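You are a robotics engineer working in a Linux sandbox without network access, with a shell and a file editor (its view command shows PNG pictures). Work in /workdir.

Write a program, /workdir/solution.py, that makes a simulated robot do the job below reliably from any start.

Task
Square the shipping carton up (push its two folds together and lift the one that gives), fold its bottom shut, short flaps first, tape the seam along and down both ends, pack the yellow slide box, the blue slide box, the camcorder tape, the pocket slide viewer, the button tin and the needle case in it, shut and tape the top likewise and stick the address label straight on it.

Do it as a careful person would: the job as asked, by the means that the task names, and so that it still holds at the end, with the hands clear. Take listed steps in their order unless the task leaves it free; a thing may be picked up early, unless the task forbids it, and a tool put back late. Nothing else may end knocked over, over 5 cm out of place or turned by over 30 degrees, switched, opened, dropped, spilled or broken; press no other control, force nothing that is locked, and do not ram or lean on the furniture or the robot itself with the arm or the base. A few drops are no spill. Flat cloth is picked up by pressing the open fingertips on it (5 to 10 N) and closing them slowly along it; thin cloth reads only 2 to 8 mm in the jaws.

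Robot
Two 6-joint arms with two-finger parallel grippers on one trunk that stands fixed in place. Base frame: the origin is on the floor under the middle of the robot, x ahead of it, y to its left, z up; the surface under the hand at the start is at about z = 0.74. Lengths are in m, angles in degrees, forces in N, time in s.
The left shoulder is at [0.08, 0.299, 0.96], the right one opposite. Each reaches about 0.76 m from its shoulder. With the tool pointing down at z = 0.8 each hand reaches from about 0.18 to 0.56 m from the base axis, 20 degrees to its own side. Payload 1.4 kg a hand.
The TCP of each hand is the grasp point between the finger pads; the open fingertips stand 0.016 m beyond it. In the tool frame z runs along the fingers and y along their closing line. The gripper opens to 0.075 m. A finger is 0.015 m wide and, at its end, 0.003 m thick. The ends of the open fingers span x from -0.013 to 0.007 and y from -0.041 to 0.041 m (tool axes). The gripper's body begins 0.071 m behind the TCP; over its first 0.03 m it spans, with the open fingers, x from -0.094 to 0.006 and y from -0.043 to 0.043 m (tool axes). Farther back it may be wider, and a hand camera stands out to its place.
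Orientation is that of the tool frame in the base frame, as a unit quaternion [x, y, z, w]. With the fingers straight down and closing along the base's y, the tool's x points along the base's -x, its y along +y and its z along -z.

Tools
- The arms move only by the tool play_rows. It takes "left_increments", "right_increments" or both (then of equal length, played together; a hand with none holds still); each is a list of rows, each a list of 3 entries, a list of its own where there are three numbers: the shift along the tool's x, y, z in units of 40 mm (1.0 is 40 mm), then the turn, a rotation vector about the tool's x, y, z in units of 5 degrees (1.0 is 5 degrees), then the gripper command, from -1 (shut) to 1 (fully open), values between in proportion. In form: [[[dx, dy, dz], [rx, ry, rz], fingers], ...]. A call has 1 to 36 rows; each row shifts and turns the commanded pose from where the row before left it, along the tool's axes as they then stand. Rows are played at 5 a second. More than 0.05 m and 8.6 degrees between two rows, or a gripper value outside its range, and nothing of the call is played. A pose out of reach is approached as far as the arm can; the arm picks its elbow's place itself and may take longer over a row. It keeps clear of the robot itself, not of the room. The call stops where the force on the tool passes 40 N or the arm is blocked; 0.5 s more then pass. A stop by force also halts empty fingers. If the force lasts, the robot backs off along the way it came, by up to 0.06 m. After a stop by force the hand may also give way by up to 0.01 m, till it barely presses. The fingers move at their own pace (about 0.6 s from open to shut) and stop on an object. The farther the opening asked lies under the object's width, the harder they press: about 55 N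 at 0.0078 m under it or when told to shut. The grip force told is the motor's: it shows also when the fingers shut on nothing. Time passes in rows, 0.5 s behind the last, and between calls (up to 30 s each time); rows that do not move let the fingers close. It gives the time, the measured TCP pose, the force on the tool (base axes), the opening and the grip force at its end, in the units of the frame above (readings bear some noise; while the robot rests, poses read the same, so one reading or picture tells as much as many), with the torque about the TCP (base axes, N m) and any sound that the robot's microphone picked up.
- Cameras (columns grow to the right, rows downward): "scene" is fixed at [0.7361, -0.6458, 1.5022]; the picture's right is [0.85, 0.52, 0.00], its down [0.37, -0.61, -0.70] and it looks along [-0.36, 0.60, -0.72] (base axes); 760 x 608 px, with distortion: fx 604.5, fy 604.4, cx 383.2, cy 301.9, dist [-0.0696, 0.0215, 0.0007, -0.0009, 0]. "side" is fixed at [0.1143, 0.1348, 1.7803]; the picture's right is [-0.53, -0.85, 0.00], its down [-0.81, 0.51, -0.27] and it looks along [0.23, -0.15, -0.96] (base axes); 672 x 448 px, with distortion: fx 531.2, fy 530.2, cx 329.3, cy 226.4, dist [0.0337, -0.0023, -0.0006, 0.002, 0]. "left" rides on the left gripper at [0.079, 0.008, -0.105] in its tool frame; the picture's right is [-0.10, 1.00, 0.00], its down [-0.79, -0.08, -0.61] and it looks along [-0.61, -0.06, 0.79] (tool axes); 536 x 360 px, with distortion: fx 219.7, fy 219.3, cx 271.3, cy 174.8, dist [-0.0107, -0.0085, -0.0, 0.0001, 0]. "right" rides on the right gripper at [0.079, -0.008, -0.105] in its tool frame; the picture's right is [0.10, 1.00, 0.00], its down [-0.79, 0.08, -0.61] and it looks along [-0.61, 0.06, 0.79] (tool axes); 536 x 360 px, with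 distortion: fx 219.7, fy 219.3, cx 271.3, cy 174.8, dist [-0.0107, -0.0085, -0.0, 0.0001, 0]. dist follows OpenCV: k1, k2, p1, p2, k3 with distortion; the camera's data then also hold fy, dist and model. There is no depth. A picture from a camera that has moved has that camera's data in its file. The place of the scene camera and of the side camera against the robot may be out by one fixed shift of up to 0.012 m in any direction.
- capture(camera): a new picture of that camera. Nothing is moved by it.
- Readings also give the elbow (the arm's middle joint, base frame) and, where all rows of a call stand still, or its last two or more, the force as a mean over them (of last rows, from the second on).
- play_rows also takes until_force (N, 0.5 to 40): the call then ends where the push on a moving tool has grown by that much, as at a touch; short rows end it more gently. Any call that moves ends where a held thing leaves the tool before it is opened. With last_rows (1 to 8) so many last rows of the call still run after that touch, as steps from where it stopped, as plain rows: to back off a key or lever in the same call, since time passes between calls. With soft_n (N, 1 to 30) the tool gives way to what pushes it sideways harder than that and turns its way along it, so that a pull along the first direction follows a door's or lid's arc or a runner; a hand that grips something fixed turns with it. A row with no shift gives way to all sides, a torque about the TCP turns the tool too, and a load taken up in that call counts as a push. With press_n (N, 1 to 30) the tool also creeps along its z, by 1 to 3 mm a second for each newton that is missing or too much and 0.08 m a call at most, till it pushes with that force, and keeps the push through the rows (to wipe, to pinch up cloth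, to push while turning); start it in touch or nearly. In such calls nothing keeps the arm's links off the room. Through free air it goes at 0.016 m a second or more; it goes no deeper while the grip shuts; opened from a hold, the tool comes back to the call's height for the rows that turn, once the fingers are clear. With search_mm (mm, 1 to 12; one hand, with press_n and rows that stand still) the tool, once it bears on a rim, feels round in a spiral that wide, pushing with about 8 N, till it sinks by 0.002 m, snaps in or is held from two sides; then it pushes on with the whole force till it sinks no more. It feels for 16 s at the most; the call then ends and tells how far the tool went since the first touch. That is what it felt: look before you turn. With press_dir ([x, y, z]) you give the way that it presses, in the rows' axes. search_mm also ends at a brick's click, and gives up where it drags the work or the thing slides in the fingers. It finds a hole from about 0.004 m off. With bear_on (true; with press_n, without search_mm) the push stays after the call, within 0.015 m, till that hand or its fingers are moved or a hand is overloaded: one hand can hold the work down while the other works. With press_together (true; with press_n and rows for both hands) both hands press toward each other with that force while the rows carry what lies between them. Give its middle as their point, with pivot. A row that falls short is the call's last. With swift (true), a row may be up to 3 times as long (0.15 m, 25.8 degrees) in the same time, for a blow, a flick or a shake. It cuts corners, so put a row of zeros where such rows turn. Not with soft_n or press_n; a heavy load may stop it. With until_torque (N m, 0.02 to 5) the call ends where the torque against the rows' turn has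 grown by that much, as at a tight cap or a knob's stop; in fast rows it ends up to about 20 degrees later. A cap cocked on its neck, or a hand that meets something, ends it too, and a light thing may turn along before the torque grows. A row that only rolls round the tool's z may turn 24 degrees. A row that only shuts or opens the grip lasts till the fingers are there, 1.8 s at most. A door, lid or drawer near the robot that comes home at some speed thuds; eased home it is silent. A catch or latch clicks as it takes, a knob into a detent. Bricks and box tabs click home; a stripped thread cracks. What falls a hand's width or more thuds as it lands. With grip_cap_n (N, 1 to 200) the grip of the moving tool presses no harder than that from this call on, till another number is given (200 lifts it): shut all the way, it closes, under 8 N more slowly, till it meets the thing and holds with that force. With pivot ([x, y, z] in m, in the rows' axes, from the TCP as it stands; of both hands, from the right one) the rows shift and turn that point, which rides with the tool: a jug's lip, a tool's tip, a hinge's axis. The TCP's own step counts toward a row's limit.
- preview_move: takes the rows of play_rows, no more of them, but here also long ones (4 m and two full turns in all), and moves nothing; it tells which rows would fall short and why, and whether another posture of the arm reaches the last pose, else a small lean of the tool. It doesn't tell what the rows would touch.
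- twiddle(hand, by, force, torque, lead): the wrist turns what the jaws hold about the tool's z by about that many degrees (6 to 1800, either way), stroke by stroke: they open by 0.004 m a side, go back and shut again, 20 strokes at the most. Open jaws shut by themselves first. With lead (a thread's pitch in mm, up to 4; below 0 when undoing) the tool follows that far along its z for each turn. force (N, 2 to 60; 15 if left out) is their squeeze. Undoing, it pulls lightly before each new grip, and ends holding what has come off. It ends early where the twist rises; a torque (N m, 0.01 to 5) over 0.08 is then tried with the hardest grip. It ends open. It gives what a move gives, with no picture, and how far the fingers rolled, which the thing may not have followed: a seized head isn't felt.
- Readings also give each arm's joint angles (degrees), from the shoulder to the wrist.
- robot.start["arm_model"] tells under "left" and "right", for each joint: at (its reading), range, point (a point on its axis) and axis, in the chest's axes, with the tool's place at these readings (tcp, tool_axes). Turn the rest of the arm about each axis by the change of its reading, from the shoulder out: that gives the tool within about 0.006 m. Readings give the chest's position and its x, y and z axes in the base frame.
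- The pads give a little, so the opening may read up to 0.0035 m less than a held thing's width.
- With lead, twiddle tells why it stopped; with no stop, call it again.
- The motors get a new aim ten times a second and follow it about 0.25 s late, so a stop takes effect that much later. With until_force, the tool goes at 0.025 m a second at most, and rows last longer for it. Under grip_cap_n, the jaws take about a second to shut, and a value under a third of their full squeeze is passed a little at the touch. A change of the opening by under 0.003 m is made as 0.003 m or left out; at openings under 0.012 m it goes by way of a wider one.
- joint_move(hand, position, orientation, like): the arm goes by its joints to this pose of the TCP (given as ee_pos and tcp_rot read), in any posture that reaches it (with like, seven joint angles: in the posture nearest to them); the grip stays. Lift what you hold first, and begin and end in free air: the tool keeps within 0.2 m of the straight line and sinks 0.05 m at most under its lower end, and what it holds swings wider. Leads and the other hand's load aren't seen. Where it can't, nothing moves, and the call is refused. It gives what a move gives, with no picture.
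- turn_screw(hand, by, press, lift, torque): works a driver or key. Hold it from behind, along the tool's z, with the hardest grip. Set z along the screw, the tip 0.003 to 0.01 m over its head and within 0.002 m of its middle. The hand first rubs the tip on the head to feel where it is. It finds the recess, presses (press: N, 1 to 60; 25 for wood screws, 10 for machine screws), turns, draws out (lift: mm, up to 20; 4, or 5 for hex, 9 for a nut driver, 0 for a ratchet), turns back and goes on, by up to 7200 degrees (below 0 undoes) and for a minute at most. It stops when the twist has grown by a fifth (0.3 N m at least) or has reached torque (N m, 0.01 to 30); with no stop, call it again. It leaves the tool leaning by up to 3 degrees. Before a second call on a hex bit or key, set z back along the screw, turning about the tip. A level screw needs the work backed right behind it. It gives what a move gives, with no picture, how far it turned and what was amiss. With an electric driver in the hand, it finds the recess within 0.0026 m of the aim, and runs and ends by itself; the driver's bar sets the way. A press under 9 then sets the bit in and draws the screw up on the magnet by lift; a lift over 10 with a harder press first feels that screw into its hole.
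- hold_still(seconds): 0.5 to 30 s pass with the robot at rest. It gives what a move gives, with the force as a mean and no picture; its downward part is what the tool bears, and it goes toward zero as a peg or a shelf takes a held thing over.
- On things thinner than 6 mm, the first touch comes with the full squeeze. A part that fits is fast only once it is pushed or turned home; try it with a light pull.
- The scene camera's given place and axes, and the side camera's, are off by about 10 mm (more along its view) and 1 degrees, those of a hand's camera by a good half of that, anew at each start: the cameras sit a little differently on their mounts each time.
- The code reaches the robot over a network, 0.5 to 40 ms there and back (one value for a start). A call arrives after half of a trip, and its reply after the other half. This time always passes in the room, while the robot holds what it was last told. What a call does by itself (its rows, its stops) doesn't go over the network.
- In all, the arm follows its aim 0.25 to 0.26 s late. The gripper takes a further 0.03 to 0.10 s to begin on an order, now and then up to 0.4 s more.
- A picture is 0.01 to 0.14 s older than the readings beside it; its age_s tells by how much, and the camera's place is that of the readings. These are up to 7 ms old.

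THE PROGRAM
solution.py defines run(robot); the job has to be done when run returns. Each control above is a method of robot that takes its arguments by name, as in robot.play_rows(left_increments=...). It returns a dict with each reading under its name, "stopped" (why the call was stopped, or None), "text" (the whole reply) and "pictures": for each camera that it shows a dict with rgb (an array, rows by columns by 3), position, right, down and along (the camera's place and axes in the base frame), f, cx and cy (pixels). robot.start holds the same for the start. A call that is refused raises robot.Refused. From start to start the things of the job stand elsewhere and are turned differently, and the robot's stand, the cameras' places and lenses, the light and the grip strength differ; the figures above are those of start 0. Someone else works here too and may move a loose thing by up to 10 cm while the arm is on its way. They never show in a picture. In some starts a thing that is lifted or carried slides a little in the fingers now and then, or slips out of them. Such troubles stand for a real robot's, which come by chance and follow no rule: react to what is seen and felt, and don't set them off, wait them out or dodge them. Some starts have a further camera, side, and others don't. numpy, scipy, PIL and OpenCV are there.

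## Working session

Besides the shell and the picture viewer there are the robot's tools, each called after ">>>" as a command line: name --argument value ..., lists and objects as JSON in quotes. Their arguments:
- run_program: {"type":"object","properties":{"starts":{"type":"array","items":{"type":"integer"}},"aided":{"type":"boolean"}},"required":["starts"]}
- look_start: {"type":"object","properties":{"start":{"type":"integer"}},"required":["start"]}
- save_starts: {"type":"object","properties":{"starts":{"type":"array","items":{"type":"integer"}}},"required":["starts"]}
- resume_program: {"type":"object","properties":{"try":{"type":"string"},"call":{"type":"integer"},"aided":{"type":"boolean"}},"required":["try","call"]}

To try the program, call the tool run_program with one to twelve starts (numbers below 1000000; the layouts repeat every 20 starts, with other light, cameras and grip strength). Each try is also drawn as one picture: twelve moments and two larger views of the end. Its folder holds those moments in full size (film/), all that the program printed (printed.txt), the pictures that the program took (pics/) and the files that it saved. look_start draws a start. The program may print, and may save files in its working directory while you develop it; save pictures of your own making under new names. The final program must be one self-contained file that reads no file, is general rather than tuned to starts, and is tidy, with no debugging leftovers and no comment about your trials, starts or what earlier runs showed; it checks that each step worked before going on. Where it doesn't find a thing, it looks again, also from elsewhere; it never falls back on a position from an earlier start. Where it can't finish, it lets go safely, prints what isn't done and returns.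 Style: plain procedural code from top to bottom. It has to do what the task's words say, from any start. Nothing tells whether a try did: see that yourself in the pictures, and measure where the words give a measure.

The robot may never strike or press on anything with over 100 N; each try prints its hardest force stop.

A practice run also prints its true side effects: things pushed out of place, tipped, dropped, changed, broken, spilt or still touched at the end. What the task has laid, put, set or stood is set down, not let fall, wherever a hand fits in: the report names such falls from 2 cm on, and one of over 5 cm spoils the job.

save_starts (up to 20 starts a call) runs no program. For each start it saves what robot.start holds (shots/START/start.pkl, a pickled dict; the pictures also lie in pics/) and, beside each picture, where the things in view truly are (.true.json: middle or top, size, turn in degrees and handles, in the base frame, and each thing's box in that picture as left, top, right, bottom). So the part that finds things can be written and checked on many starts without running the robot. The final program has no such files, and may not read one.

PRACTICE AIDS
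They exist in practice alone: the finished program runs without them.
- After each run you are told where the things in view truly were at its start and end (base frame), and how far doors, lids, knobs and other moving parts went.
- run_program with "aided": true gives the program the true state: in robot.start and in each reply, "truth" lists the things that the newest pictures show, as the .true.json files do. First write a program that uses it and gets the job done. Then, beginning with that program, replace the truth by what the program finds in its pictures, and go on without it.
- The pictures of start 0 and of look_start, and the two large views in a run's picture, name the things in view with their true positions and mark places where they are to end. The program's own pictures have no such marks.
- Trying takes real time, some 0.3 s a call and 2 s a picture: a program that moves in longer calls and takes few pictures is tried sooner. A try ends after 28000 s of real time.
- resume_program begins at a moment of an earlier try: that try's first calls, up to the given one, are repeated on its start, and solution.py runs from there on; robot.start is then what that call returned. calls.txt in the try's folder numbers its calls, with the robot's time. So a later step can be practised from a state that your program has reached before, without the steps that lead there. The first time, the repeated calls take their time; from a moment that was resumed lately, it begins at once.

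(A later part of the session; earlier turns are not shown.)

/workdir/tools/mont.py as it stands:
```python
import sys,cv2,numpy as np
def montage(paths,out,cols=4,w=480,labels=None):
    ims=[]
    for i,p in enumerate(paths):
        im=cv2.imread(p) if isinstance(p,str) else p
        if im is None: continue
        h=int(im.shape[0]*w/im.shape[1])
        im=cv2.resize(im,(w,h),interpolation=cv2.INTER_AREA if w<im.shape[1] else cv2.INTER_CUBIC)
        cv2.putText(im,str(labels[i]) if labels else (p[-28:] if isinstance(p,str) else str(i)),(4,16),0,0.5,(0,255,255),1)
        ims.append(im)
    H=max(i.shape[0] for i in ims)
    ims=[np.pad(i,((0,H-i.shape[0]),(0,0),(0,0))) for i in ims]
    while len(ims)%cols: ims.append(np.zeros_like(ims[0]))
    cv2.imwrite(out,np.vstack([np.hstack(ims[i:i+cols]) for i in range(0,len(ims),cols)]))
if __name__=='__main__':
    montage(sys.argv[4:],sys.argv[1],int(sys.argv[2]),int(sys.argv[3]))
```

```bash
cd /workdir && ls -la . src tools exp runs && cat src/kin.py src/arm.py
```

```text
.:
total 80
drwxr-xr-x 10 agent agent  4096 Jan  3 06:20 .
drwxr-xr-x 22 root  root   4096 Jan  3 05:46 ..
drwxr-xr-x  2 agent agent  4096 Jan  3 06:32 exp
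drwxr-xr-x  2 agent agent  4096 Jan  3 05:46 pics
drwxr-xr-x  9 agent agent  4096 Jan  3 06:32 runs
drwxr-xr-x 22 agent agent  4096 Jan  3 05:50 shots
-rw-r--r--  1 agent agent 33592 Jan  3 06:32 solution.py
drwxr-xr-x  2 agent agent  4096 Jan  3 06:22 src
drwxr-xr-x  3 agent agent  4096 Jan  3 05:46 start0
drwxr-xr-x  2 agent agent  4096 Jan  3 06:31 tools
drwxr-xr-x  2 agent agent  4096 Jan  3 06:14 v

exp:
total 24
drwxr-xr-x  2 agent agent 4096 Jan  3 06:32 .
drwxr-xr-x 10 agent agent 4096 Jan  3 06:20 ..
-rw-r--r--  1 agent agent 2198 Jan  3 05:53 e2.py
-rw-r--r--  1 agent agent  831 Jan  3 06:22 e3.py
-rw-r--r--  1 agent agent 1316 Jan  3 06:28 e4.py
-rw-r--r--  1 agent agent 1038 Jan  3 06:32 e5.py

runs:
total 36
drwxr-xr-x  9 agent agent 4096 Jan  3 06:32 .
drwxr-xr-x 10 agent agent 4096 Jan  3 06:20 ..
drwxr-xr-x  4 agent agent 4096 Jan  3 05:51 002_start0
drwxr-xr-x  4 agent agent 4096 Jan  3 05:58 003_start0
drwxr-xr-x  4 agent agent 4096 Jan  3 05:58 003_start1
drwxr-xr-x  4 agent agent 4096 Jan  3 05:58 003_start5
drwxr-xr-x  4 agent agent 4096 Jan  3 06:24 004_start1
drwxr-xr-x  4 agent agent 4096 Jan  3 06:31 005_start14
drwxr-xr-x  4 agent agent 4096 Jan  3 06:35 006_start14

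src:
total 36
drwxr-xr-x  2 agent agent 4096 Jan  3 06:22 .
drwxr-xr-x 10 agent agent 4096 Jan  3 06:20 ..
-rw-r--r--  1 agent agent 7495 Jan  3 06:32 arm.py
-rw-r--r--  1 agent agent 2013 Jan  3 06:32 dbg.py
-rw-r--r--  1 agent agent 3089 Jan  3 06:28 kin.py
-rw-r--r--  1 agent agent 9446 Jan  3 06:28 see.py

tools:
total 60
drwxr-xr-x  2 agent agent 4096 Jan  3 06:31 .
drwxr-xr-x 10 agent agent 4096 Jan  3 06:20 ..
-rw-r--r--  1 agent agent  918 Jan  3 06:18 fit1.py
-rw-r--r--  1 agent agent 3099 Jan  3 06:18 fit2.py
-rw-r--r--  1 agent agent  214 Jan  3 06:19 fit3.py
-rw-r--r--  1 agent agent 2988 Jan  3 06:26 fit4.py
-rw-r--r--  1 agent agent 3308 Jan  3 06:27 fit5.py
-rw-r--r--  1 agent agent 2168 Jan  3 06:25 lib.py
-rw-r--r--  1 agent agent  631 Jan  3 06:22 mk.py
-rw-r--r--  1 agent agent  838 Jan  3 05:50 mont.py
-rw-r--r--  1 agent agent 9795 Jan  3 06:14 sfm.py
-rw-r--r--  1 agent agent  960 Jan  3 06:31 sv.py
-rw-r--r--  1 agent agent 1206 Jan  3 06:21 trk.py
import numpy as np
import cv2
from scipy.spatial.transform import Rotation as Rot
from scipy.optimize import least_squares

HANDS = ('left', 'right')
SIDE = {'left': 1.0, 'right': -1.0}
X, Y, Z = np.eye(3)
DOWN = np.diag([-1.0, 1.0, -1.0])
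LIMITS = np.array([[-148, 148], [-88, 118], [-70, 85], [-88, 88], [-88, 88], [-118, 118]], float)
LINKS = np.array([[0.02, 0, 0], [0, 0, 0.264], [0.245, 0, 0.06], [0.074, 0, 0], [0.1663, 0, 0], [0, 0, -0.044]])
AXES = (Z, Y, Y, Y, Z, X)
TOOL_AT_ZERO = np.array([[0, 0, 1.0], [0, 1, 0], [-1, 0, 0]])


def vec(*a):
    return np.array(a, float)


def unit(v):
    return np.asarray(v, float) / np.linalg.norm(v)


def turn(axis, degrees):
    return cv2.Rodrigues(np.asarray(axis, float) * np.radians(degrees))[0]


def rotvec(R):
    return np.degrees(Rot.from_matrix(R).as_rotvec())


def frame(p, R=np.eye(3)):
    T = np.eye(4)
    T[:3, :3], T[:3, 3] = R, p
    return T


def inverse(T):
    return frame(-T[:3, :3].T @ T[:3, 3], T[:3, :3].T)


def apply(T, points):
    return np.asarray(points, float) @ T[:3, :3].T + T[:3, 3]


def joints_of(reply, hand):
    q, s = reply[hand + '_joint angles'], -SIDE[hand]
    return vec(s * q[0], q[1], q[3] - 90, q[4], -s * (q[5] - 90), s * q[6])


def chain(hand, q):
    """Tool frame, joint points and joint axes for the joint angles q."""
    p, R = vec(0.06, 0.3 * SIDE[hand], 0.96), np.eye(3)
    points, axes = [], []
    for axis, link, angle in zip(AXES, LINKS, q):
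        points.append(p)
        axes.append(R @ axis)
        R = R @ turn(axis, angle)
        p = p + R @ link
    return frame(p, R @ TOOL_AT_ZERO), np.array(points), np.array(axes)


def forward(hand, q):
    return chain(hand, q)[0]


def joints_for(hand, T):
    """Joint angles, elbow up, that put the tool at T."""
    z = T[:3, 2]
    w = T[:3, 3] - 0.1663 * z - 0.044 * T[:3, 0] - vec(0.06, 0.3 * SIDE[hand], 0.96)
    a1 = np.degrees(np.arctan2(w[1], w[0]))
    back = turn(Z, -a1)
    w, z = back @ w, back @ z
    pitch = np.arctan2(-z[2], z[0])
    if pitch < -np.pi / 2:
        pitch += 2 * np.pi
    a5 = np.degrees(np.arcsin(np.clip(z[1], -1, 1)))
    r, h = w[0] - 0.02 - 0.074 * np.cos(pitch), w[2] + 0.074 * np.sin(pitch)
    upper, fore, d = 0.264, np.hypot(0.245, 0.06), np.hypot(r, h)
    bend = np.arccos(np.clip((d * d - upper ** 2 - fore ** 2) / (2 * upper * fore), -1, 1))
    a2 = np.degrees(np.arctan2(r, h) - np.arctan2(fore * np.sin(bend), upper + fore * np.cos(bend)))
    a3 = np.degrees(bend + np.arctan2(0.06, 0.245)) - 90
    pitch = np.degrees(pitch)
    rest = (turn(Z, a1) @ turn(Y, pitch) @ turn(Z, a5)).T @ T[:3, 1]
    return vec(a1, a2, a3, pitch - a2 - a3, a5, np.degrees(np.arctan2(rest[2], rest[1])))


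def margin(hand, T):
    """Degrees that the nearest joint has left at the pose T."""
    q = joints_for(hand, T)
    return min((q - LIMITS[:, 0]).min(), (LIMITS[:, 1] - q).min())


def aim(yaw=0.0, lean=0.0, roll=0.0):
    """Tool axes: fingers leant from straight down toward the heading yaw, then rolled."""
    return turn(Z, yaw) @ turn(Y, -lean) @ DOWN @ turn(Z, roll)


# ---------------------------------------------------------------- moving the arms

MASSES = (0.12, 1.3, 0.85, 0.46, 0.37, 0.7)
FLEX = vec(0, 0.068, 0.02, 0.21, 0.18, 0)
PLAY = vec(0, 0.2, 0.17, 0.13, 0.12, 0)
DRAG = vec(0.57, 0.065, 0.04, 0.03, 0.14, 0.11)
FRICTION = vec(0.25, 0.6, 0.7, 0.55, 0.4, 0.4)
STIFFNESS = vec(80, 80, 80, 10, 10, 10)
OPEN, SHUT = 1.0, -1.0
S = {}


class Failed(Exception):
    pass


def reading(reply, hand):
    return frame(reply[hand + '_ee_pos'], Rot.from_quat(reply[hand + '_tcp_rot']).as_matrix())


def begin(robot):
    S.update(robot=robot, reply=robot.start, fixed={}, mount={})
    S['command'] = {h: reading(robot.start, h) for h in HANDS}
    S['goal'] = {h: reading(robot.start, h) for h in HANDS}
    S['grip'] = {h: OPEN for h in HANDS}
    S['push'] = {h: np.zeros(3) for h in HANDS}
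    S['load'] = {h: (np.zeros(3), np.zeros(3)) for h in HANDS}
    for key in ('offset', 'lead', 'way'):
        S[key] = {h: np.zeros(6) for h in HANDS}


def droop(hand, q):
    """How far the links give under their own weight, unseen by the motors."""
    T, P, A = chain(hand, q)
    middles = np.array([P[1], (P[1] + P[2]) / 2, (P[2] + P[3]) / 2, P[3] * 0.25 + P[4] * 0.75,
                        P[4] + 0.035 * T[:3, 2], P[4] + 0.08 * T[:3, 2]])
    arms = np.array([np.array(MASSES[j:]) @ (middles[j:] - P[j]) for j in range(6)])
    torque = (np.cross(arms, -9.81 * Z) * A).sum(1)
    return FLEX * torque + PLAY * np.tanh(torque / 0.1)


def link_angles(hand):
    """The joint angles behind the gears, but for the encoders' offsets."""
    q = (joints_of(S['reply'], hand) + joints_for(hand, reading(S['reply'], hand))) / 2
    if abs(q - joints_of(S['reply'], hand)).max() > 0.3:
        q = joints_of(S['reply'], hand)
    trail = np.clip(q - joints_for(hand, S['command'][hand]), -1.5 * FRICTION, 1.5 * FRICTION)
    return q + droop(hand, q) + DRAG * trail


def pose(hand):
    return forward(hand, link_angles(hand) + S['offset'][hand])


def width(hand):
    return S['reply'][hand + '_width']


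def opening(metres):
    return float(np.clip(metres / 0.0375 - 1, -1, 1))


def between(A, B, share):
    return frame(A[:3, 3] + share * (B[:3, 3] - A[:3, 3]), A[:3, :3] @ turn(rotvec(A[:3, :3].T @ B[:3, :3]), share))


def distance(A, B):
    return np.linalg.norm(A[:3, 3] - B[:3, 3]), np.linalg.norm(rotvec(A[:3, :3].T @ B[:3, :3]))


def play(commands, **options):
    """Send the commanded poses of one or both hands as rows."""
    count = len(next(iter(commands.values())))
    for first in range(0, count, 36):
        rows = {}
        for hand, poses in commands.items():
            rows[hand + '_increments'] = []
            for T, grip in poses[first:first + 36]:
                step = inverse(S['command'][hand]) @ T
                rows[hand + '_increments'].append(
                    [(step[:3, 3] / 0.04).tolist(), (rotvec(step[:3, :3]) / 5).tolist(), float(grip)])
                S['command'][hand], S['grip'][hand] = T, grip
        S['reply'] = S['robot'].play_rows(**rows, **options)
        if S['reply']['stopped']:
            for hand in commands:
                S['command'][hand] = reading(S['reply'], hand)
                S['lead'][hand], S['way'][hand] = np.zeros(6), np.zeros(6)
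                S['goal'][hand], S['push'][hand] = pose(hand), np.zeros(3)
            return S['reply']['stopped']
    return None


def give(hand, q, force, at=(0, 0, 0.016)):
    """The degrees by which the joints' aims must lead for the hand to push with the force at a point of the tool."""
    T, P, A = chain(hand, q)
    return np.degrees((np.cross(apply(T, at) - P, force) * A).sum(1) / STIFFNESS)


def move(paths, speed=0.2, spin=36.0, grip=None, push=None, wait=0, least=1, **options):
    """Take the hands together through their lists of true poses."""
    paths = {h: [p] if isinstance(p, np.ndarray) and p.ndim == 2 else list(p) for h, p in paths.items()}
    legs = max(len(p) for p in paths.values())
    paths = {h: [S['goal'][h]] + p + p[-1:] * (legs - len(p)) for h, p in paths.items()}
    commands = {h: [] for h in paths}
    last = {h: (joints_for(h, S['goal'][h]), S['command'][h]) for h in paths}
    push = {h: np.asarray((push or {}).get(h, np.zeros(3)), float) for h in paths}
    for leg in range(legs):
        far, angle = np.max([distance(p[leg], p[leg + 1]) for p in paths.values()], 0)
        count = int(max(least, np.ceil(5 * far / speed - 0.05), np.ceil(5 * angle / spin - 0.05)))
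        for i in range(count):
            aims = {}
            for h, p in paths.items():
                q = joints_for(h, between(p[leg], p[leg + 1], (i + 1) / count))
                if np.any(q < LIMITS[:, 0] - 8) or np.any(q > LIMITS[:, 1] + 8) or q[2] < -76:
                    raise Failed(f'the {h} arm cannot reach a pose on its way (joints {q.round()})')
                S['way'][h] = np.clip(S['way'][h] + (q - last[h][0]) / 0.4, -1, 1)
                force = S['push'][h] + (push[h] - S['push'][h]) * (leg + (i + 1) / count) / legs
                motor = (q - S['offset'][h] - droop(h, q) + S['lead'][h] + FRICTION * S['way'][h]
                         + give(h, q, force) + give(h, q, *S['load'][h]))
                aims[h] = q, forward(h, np.clip(motor, LIMITS[:, 0] + 0.5, LIMITS[:, 1] - 0.5))
            far, angle = np.max([distance(last[h][1], aims[h][1]) for h in paths], 0)
            parts = int(max(1, np.ceil(far / 0.049), np.ceil(angle / 8.5)))
            for h in paths:
                fingers = S['grip'][h] if grip is None else grip.get(h, S['grip'][h])
                commands[h] += [(between(last[h][1], aims[h][1], (k + 1) / parts), fingers) for k in range(parts)]
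            last = aims
    for h, p in paths.items():
        S['goal'][h], S['push'][h] = p[-1], push[h]
        commands[h] += commands[h][-1:] * wait
    return play(commands, **options)


def settle(hands, within=0.0015, tries=3):
    """Take out what the soft joints fall short of the goal."""
    for _ in range(tries):
        off = [h for h in hands if np.any(distance(pose(h), S['goal'][h]) > vec(within, within * 700))]
        if not off:
            return
        for h in off:
            short = joints_for(h, S['goal'][h]) - link_angles(h) - S['offset'][h]
            S['lead'][h] = S['lead'][h] + 0.9 * np.clip(short, -8, 8)
            S['way'][h] = np.clip(S['way'][h] + short / 0.4, -1, 1)
        move({h: S['goal'][h] for h in off})


def go(hand, path, grip=None, exact=False, **options):
    stopped = move({hand: path}, grip=None if grip is None else {hand: grip}, **options)
    if exact and not stopped:
        settle([hand])
    return stopped


def fingers(hand, grip, **options):
    return play({hand: [(S['command'][hand], grip)] * 2}, **options)


def relax(hand):
    S['lead'][hand] = np.zeros(6)


def shifted(T, *by):
    return frame(T[:3, 3] + np.ravel(by), T[:3, :3])


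def tip(point, R):
    """The pose that has the fingertips at the point."""
    return frame(np.asarray(point) - 0.016 * R[:, 2], R)


def swing(goals, grip=None, **options):
    """Go through free air by the joints' shortest way."""
    paths = {}
    for h, T in goals.items():
        a, b = joints_for(h, S['goal'][h]), joints_for(h, T)
        paths[h] = a, b
    count = int(max(abs(b - a).max() for a, b in paths.values()) / 14) + 1
    return move({h: [forward(h, q) for q in np.linspace(a, b, count + 1)[1:]] for h, (a, b) in paths.items()},
                grip=grip, **options)
```

```bash
cd /workdir && cat src/see.py src/dbg.py tools/mk.py tools/lib.py tools/sv.py
```

```text
# ---------------------------------------------------------------- cameras

def given_place(picture):
    u, _, v = np.linalg.svd(np.array([picture['right'], picture['down'], picture['along']], float).T)
    return frame(picture['position'], u @ v)


def look(camera):
    """A new picture, with the camera's true place under 'T'."""
    picture = dict(S['robot'].capture(camera=camera)['pictures'][camera], name=camera)
    picture['T'] = S['fixed'].get(camera, given_place(picture))
    if camera in HANDS:
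        picture['q'] = link_angles(camera)
        if camera not in S['mount']:
            S['mount'][camera] = inverse(reading(S['reply'], camera)) @ picture['T']
        picture['T'] = pose(camera) @ S['mount'][camera]
    return picture


def lens(picture):
    K = np.array([[picture['f'], 0, picture['cx']], [0, picture.get('fy', picture['f']), picture['cy']], [0, 0, 1]])
    return K, np.array(picture.get('dist', np.zeros(5)), float)


def project(picture, points):
    K, (k1, k2, p1, p2, k3) = lens(picture)
    c = apply(inverse(picture['T']), points)
    depth = np.maximum(c[..., 2], 1e-3)
    x, y = c[..., 0] / depth, c[..., 1] / depth
    r = np.minimum(x * x + y * y, 10)
    s = 1 + k1 * r + k2 * r * r + k3 * r ** 3
    u = (x * s + 2 * p1 * x * y + p2 * (r + 2 * x * x)) * K[0, 0] + K[0, 2]
    v = (y * s + p1 * (r + 2 * y * y) + 2 * p2 * x * y) * K[1, 1] + K[1, 2]
    unseen = (c[..., 2] < 0.01) | (r > 1.5 * (K[0, 2] ** 2 + K[1, 2] ** 2) / K[0, 0] ** 2)
    return np.where(unseen[..., None], -99.0, np.stack([u, v], -1))


def bearings(picture, pixels):
    n = cv2.undistortPoints(np.asarray(pixels, float).reshape(-1, 1, 2), *lens(picture)).reshape(-1, 2)
    rays = np.c_[n, np.ones(len(n))]
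    return rays / np.linalg.norm(rays, axis=1, keepdims=True)


def on_plane(picture, pixels, height):
    rays, eye = bearings(picture, pixels) @ picture['T'][:3, :3].T, picture['T'][:3, 3]
    return eye + rays * ((height - eye[2]) / np.minimum(rays[:, 2:], -1e-3))


def grid(x0, x1, y0, y1, z, step):
    x, y = np.meshgrid(np.arange(x1, x0, -step), np.arange(y1, y0, -step), indexing='ij')
    return np.stack([x, y, np.full(x.shape, z)], -1)


def sample(picture, points, image=None):
    return cv2.remap(picture['rgb'] if image is None else image, project(picture, points).astype(np.float32),
                     None, cv2.INTER_LINEAR)


def features(picture, mask):
    """SIFT points of the picture itself and of the table as seen from above."""
    sift = cv2.SIFT_create(nfeatures=600, contrastThreshold=0.015, edgeThreshold=8, enable_precise_upscale=True)
    grey = cv2.cvtColor(picture['rgb'], cv2.COLOR_RGB2GRAY)
    plan = grid(0.1, 0.7, -0.75, 0.65, 0.755, 0.0016)
    seen = cv2.erode(sample(picture, plan, mask), np.ones((13, 13), np.uint8))
    pixels, marks = [np.zeros((0, 2))], [np.zeros((0, 128), np.float32)]
    for flat, image, allowed in ((False, grey, mask), (True, sample(picture, plan, grey), seen)):
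        points, found = sift.detectAndCompute(image, allowed)
        small = [p.size < 14 for p in points]
        if any(small):
            uv = np.array([p.pt for p in points])[small]
            if flat:
                uv = project(picture, plan[0, 0] - 0.0016 * np.c_[uv[:, 1], uv[:, 0], np.zeros(len(uv))])
            pixels.append(uv)
            marks.append(found[small])
    pixels, marks = np.vstack(pixels), np.vstack(marks)
    return pixels, bearings(picture, pixels), np.sqrt(marks / marks.sum(1, keepdims=True))


def matches(first, second, A, B):
    """Bearings of the points that two pictures, taken at about A and B, have in common."""
    alike = first[2] @ second[2].T
    j = alike.argmax(1)
    best = alike.max(1)
    i = np.nonzero((best > 0.92) & (alike.max(0)[j] == best))[0]
    j = j[i]
    same = abs(second[0][j][:, None] - second[0]).sum(2) < 4
    clear = 1 - best[i] < 0.7 * (1 - np.where(same, 0, alike[i]).max(1, initial=0))
    a, b = first[1][i[clear]], second[1][j[clear]]
    ra, rb, base = a @ A[:3, :3].T, b @ B[:3, :3].T, unit(B[:3, 3] - A[:3, 3])
    normal = np.cross(base, ra)
    likely = (abs((normal * rb).sum(1)) < 0.22 * np.linalg.norm(normal, axis=1)) & (ra @ base > rb @ base - 0.2)
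    a, b = a[likely], b[likely]
    if len(a) >= 14:
        good = cv2.findEssentialMat(a[:, :2] / a[:, 2:], b[:, :2] / b[:, 2:], np.eye(3), cv2.RANSAC, 0.99, 0.0045)[1]
        if good is not None and np.count_nonzero(good) >= 12:
            return a[good.ravel() > 0], b[good.ravel() > 0]
    return a[:0], b[:0]


def epipolar(places, I, J, a, b, focal):
    """Pixels by which matched bearings miss each other."""
    ra, rb = np.einsum('nij,nj->ni', places[I, :3, :3], a), np.einsum('nij,nj->ni', places[J, :3, :3], b)
    base = places[J, :3, 3] - places[I, :3, 3]
    ca, cb = np.cross(base, ra), np.cross(base, rb)
    return (ra * cb).sum(1) / np.sqrt((cb * cb).sum(1) / focal[I] ** 2 + (ca * ca).sum(1) / focal[J] ** 2)


def finger_marks(pictures):
    """Mask of what the open hand leaves free in its own pictures, and the pixels of its two tips."""
    light = np.percentile([p['rgb'][..., 0] for p in pictures], 65, axis=0).astype(np.float32)
    dark, bright = np.percentile(light[120:200, 170:370], [4, 70])
    _, labels = cv2.connectedComponents((light < (dark + bright) / 2).astype(np.uint8))
    hand = labels == np.bincount(labels[260:][labels[260:] > 0]).argmax()
    tips = []
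    for left in (150, 268):
        v, u = np.nonzero(hand[:, left:left + 118])
        top, column = v.min() - 5, int(u[v < v.min() + 2].mean()) + left - 7
        patch = cv2.resize(light[top:top + 14, column:column + 15], None, fx=4, fy=4, interpolation=cv2.INTER_CUBIC)
        v, u = np.nonzero(patch < np.percentile(patch, [4, 70]).mean())
        tips.append([(u[v < v.min() + 8].mean() + 0.5) / 4 - 0.5 + column, v.min() / 4 - 0.5 + top])
    hand[285:, 100:440] = True
    return cv2.erode((~hand).astype(np.uint8) * 255, np.ones((11, 11), np.uint8)), np.array(tips)


def calibrate(pictures):
    """Fit the encoders' offsets and the cameras' true places to pictures of the resting table."""
    fixed = [p['name'] for p in pictures if p['name'] not in HANDS]
    own = {h: [p for p in pictures if p['name'] == h] for h in HANDS}
    marks = {h: finger_marks(own[h]) for h in HANDS}
    S['free'] = {h: marks[h][0] for h in HANDS}
    found = [features(p, S['free'].get(p['name'], np.full(p['rgb'].shape[:2], 255, np.uint8))) for p in pictures]
    pairs = [(i, j, *matches(found[i], found[j], pictures[i]['T'], pictures[j]['T']))
             for i in range(len(pictures)) for j in range(i)]
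    I, J = (np.concatenate([np.full(len(p[2]), p[k]) for p in pairs]) for k in (0, 1))
    a, b = (np.vstack([p[k] for p in pairs]) for k in (2, 3))
    focal = np.array([p['f'] for p in pictures])
    spread = np.array([2, 1, 1, 3, 3, 4, 0.005, 0.005, 0.01, 0.5, 0.5, 0.5] * 2
                      + [0.015, 0.015, 0.02, 1, 1, 1] * len(fixed))

    def nudged(T, by):
        return T @ frame(by[:3], turn(by[3:6], 1))

    def unpack(x):
        x = x * spread
        return ({h: x[12 * k:12 * k + 6] for k, h in enumerate(HANDS)},
                {h: nudged(S['mount'][h], x[12 * k + 6:]) for k, h in enumerate(HANDS)},
                {p['name']: nudged(p['T'], x[24 + 6 * fixed.index(p['name']):]) for p in pictures if p['name'] in fixed})

    def misses(x):
        offset, mount, stands = unpack(x)
        places = np.array([stands[p['name']] if p['name'] in fixed else
                           forward(p['name'], p['q'] + offset[p['name']]) @ mount[p['name']] for p in pictures])
        tips = [project(dict(own[h][0], T=mount[h]), [[0.0047, -0.0395, 0.016], [0.0047, 0.0395, 0.016]])
                - marks[h][1] for h in HANDS]
        return np.r_[epipolar(places, I, J, a, b, focal), np.ravel(tips)]

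    x = np.zeros(len(spread))
    for scale in (40, 20, 10, 5, 3, 2, 1.5, 1.5, 1.5):
        miss = misses(x)
        weight = np.r_[np.full(len(I), 0.35), np.full(8, 2.0)] / np.sqrt(1 + (miss / scale) ** 2) ** 1.5
        slopes = np.array([(misses(x + 1e-3 * e) - miss) / 1e-3 for e in np.eye(len(x))]) * weight
        x -= np.linalg.solve(slopes @ slopes.T + np.eye(len(x)), slopes @ (miss * weight) + x)
    miss = misses(x)
    S['offset'], S['mount'], S['fixed'] = unpack(x)
    for h in HANDS:
        S['goal'][h] = pose(h)
    return np.count_nonzero(abs(miss) < 1), np.median(abs(miss)), miss[-8:]


# Tool place (y toward the hand's own side), heading, lean and roll of the calibration views.
SURVEY = ((0.30, 0.22, 0.99, -10, 5, 50), (0.33, 0.33, 0.93, 0, -12, 0), (0.45, 0.25, 0.98, -60, 25, 0),
          (0.44, 0.05, 0.94, -80, 10, -40), (0.40, -0.05, 1.08, -45, 35, -50), (0.33, -0.08, 0.93, -50, 10, 10),
          (0.33, 0.02, 0.96, 30, 25, 0), (0.28, 0.10, 0.95, -40, -8, -30), (0.28, 0.30, 0.98, -50, 35, -40),
          (0.36, 0.27, 0.95, 60, 8, -10), (0.27, 0.33, 1.0, 0, 0, -20))
PARK = {h: frame([0.27, 0.30 * SIDE[h], 1.07], aim(0, 25)) for h in HANDS}


def survey():
    pictures = []
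    move(PARK)
    for hand in HANDS:
        s = SIDE[hand]
        for x, y, z, yaw, lean, roll in SURVEY:
            go(hand, frame([x, s * y, z], aim(s * yaw, lean, s * roll)), wait=2)
            pictures.append(look(hand))
        go(hand, PARK[hand], wait=2)
        pictures.append(look(hand))
    return pictures + [look(name) for name in S['robot'].start['pictures'] if name not in HANDS]

import pickle,base64,zlib,time
np.set_printoptions(precision=3,suppress=True,linewidth=200)
class Counter:
    def __init__(s,robot,n): s.r=robot; s.n=n; s.start=robot.start; s.Refused=robot.Refused; s.truth={}
    def __getattr__(s,k):
        def f(**a):
            out=getattr(s.r,k)(**a); s.n+=1
            if out.get('stopped'): print('  STOP',s.n,out['stopped'][:200])
            for line in out['text'].split('\n'):
                if any(w in line for w in ('sound','short','heard','note')): print('  TXT',s.n,line[:200])
            if k=='capture':
                for t in out.get('truth',[]): s.truth[t['name']]=t
            return out
        return f
def check(name):
    pickle.dump(({k:v for k,v in S.items() if k!='robot'},S['robot'].n),open(f'ck_{name}.pkl','wb'))
    print('CHECK',name,S['robot'].n,'t',S['reply']['t'])
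NSNAP=[0]
def snap(name,cams=('scene','side'),say=True):
    S['robot'].truth={}; out=[]
    for c in cams:
        p=look(c); cv2.imwrite(f'snap_{NSNAP[0]:02d}_{name}_{c}.png',p['rgb'][...,::-1]); out.append(p)
    T=S['robot'].truth
    pickle.dump((out,T,{h:pose(h) for h in HANDS},{k:v for k,v in S['reply'].items() if k not in('pictures','truth')}),open(f'snap_{NSNAP[0]:02d}_{name}.pkl','wb'))
    if say:
        c=T.get('shipping carton',{})
        print(NSNAP[0],name,c.get('centre'),c.get('yaw'),c.get('tilt'),' '.join(''.join(w[0] for w in n.split()[2:])+'=%d'%t['now'] for n,t in T.items() if 'now' in t))
    NSNAP[0]+=1
    return T
def tell(*hands):
    for h in hands:
        P=pose(h); G=S['goal'][h]
        print('   ',h,P[:3,3],'err',((P[:3,3]-G[:3,3])*1000).round(1),rotvec(P[:3,:3]@G[:3,:3].T).round(1),'F',S['reply'][h+'_ft_force'],'w',width(h))
def start(robot):
    if STATE is None:
        begin(Counter(robot,0)); S['truth0']={t['name']:t for t in robot.start.get('truth',[])}
        return None
    st,n=pickle.loads(zlib.decompress(base64.b64decode(STATE)))
    begin(robot); S.update(st); S['robot']=Counter(robot,n)
    return STAGE
import sys,pickle,base64,zlib,os,glob
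parts=[p for p in ['kin','arm','see','find','job','dbg'] if os.path.exists(f'src/{p}.py')]
s=''.join(open(f'src/{p}.py').read() for p in parts)
if len(sys.argv)>2:
    d=glob.glob(f'runs/{sys.argv[2]}*')[0]
    raw=open(f'{d}/ck_{sys.argv[3]}.pkl','rb').read(); st,n=pickle.loads(raw)
    st['reply']={k:v for k,v in st['reply'].items() if k!='pictures'}
    s+=f"STATE={base64.b64encode(zlib.compress(pickle.dumps((st,n))))!r}\nSTAGE={sys.argv[3]!r}\n"; print('resume',d,n)
else: s+="STATE=None\n"
s+=open(sys.argv[1]).read()
open('solution.py','w').write(s); compile(s,'solution.py','exec')
import sys,pickle,glob,os,json
sys.path.insert(0,'/workdir/tools')
from mont import montage
for _p in ['kin','arm','see','find','job']:
    if os.path.exists(f'/workdir/src/{_p}.py'): exec(compile(open(f'/workdir/src/{_p}.py').read(),_p+'.py','exec'))
np.set_printoptions(precision=3,suppress=True,linewidth=200)
def rd(r): return glob.glob(f'/workdir/runs/{r}*')[0]
def snaps(r,pat='*'): return [pickle.load(open(f,'rb')) for f in sorted(glob.glob(f'{rd(r)}/snap_{pat}.pkl'))]
def plan(p,x0,x1,y0,y1,z,step,tick=0.02,T=np.eye(4)):
    im=sample(p,apply(T,grid(x0,x1,y0,y1,z,step)))[...,::-1].copy()
    for x in np.arange(np.ceil(x0/tick)*tick,x1,tick):
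        cv2.putText(im,'%d'%round(x*1000),(0,int((x1-x)/step)+4),0,0.4,(255,0,0),1)
        for y in np.arange(np.ceil(y0/tick)*tick,y1,tick):
            cv2.circle(im,(int(round((y1-y)/step)),int(round((x1-x)/step))),1,(255,255,0),-1)
    for y in np.arange(np.ceil(y0/tick)*tick,y1,tick): cv2.putText(im,'%d'%round(y*1000),(int((y1-y)/step)-12,10),0,0.4,(255,0,0),1)
    return im
def survey_of(r):
    st,n=pickle.load(open(rd(r)+'/ck_cal.pkl','rb')); S.update(st)
    pics,_=pickle.load(open(rd(r)+'/survey.pkl','rb'))
    for p in pics: p['T']=S['fixed'][p['name']] if p['name'] in S['fixed'] else forward(p['name'],p['q']+S['offset'][p['name']])@S['mount'][p['name']]
    return pics
def tri(obs):
    H=np.zeros((3,3)); g=np.zeros(3)
    for p,uv in obs:
        r=p['T'][:3,:3]@bearings(p,uv)[0]; A=np.eye(3)-np.outer(r,r); H+=A; g+=A@p['T'][:3,3]
    return np.linalg.solve(H,g)
def cloud(pics):
    F=[features(p,S['free'].get(p['name'],np.full(p['rgb'].shape[:2],255,np.uint8))) for p in pics]; out=[]
    for i in range(len(pics)):
        for j in range(i):
            A,B=pics[i]['T'],pics[j]['T']; a,b=matches(F[i],F[j],A,B)
            if len(a)==0: continue
            ra,rb=a@A[:3,:3].T,b@B[:3,:3].T; d=B[:3,3]-A[:3,3]; c=(ra*rb).sum(1)
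            s=(ra@d-c*(rb@d))/(1-c*c); t=(c*(ra@d)-rb@d)/(1-c*c); P=A[:3,3]+ra*s[:,None]; Q=B[:3,3]+rb*t[:,None]
            k=(c<0.96)&(np.linalg.norm(P-Q,axis=1)<0.002); out.append(np.c_[(P+Q)[k]/2,np.tile([i,j],(k.sum(),1))])
    return np.vstack(out)
# sv.py run pattern [cols width] [cx cy cz r]: montage of snaps, cropped about a point
exec(open('/workdir/tools/lib.py').read())
r,pat=sys.argv[1:3]; cols=int(sys.argv[3]); w=int(sys.argv[4]); ims=[];labs=[]
fs=sorted(sum([glob.glob(f'{rd(r)}/snap_{q}.png') for q in pat.split(',')],[]))
for f in fs:
    base,cam=f[:-4].rsplit('_',1); p=[q for q in pickle.load(open(base+'.pkl','rb'))[0] if q['name']==cam][0]
    im=p['rgb'][...,::-1].copy()
    if cam in HANDS: im=cv2.resize(cv2.rotate(im,cv2.ROTATE_180)[:,28:508],(w,w*3//4),interpolation=cv2.INTER_CUBIC)
    elif len(sys.argv)>5:
        c=np.array(sys.argv[5:8],float); u=project(p,c); k=w/(2*float(sys.argv[8])*p['f']/np.linalg.norm(c-p['T'][:3,3]))
        im=cv2.warpAffine(im,np.array([[k,0,w/2-k*u[0]],[0,k,w*3/8-k*u[1]]]),(w,w*3//4),flags=cv2.INTER_CUBIC)
    ims.append((255*(im/255.)**0.8).astype(np.uint8)); labs.append(os.path.basename(base)[5:])
montage(ims,'/workdir/v/m.png',cols,w,labs)
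```

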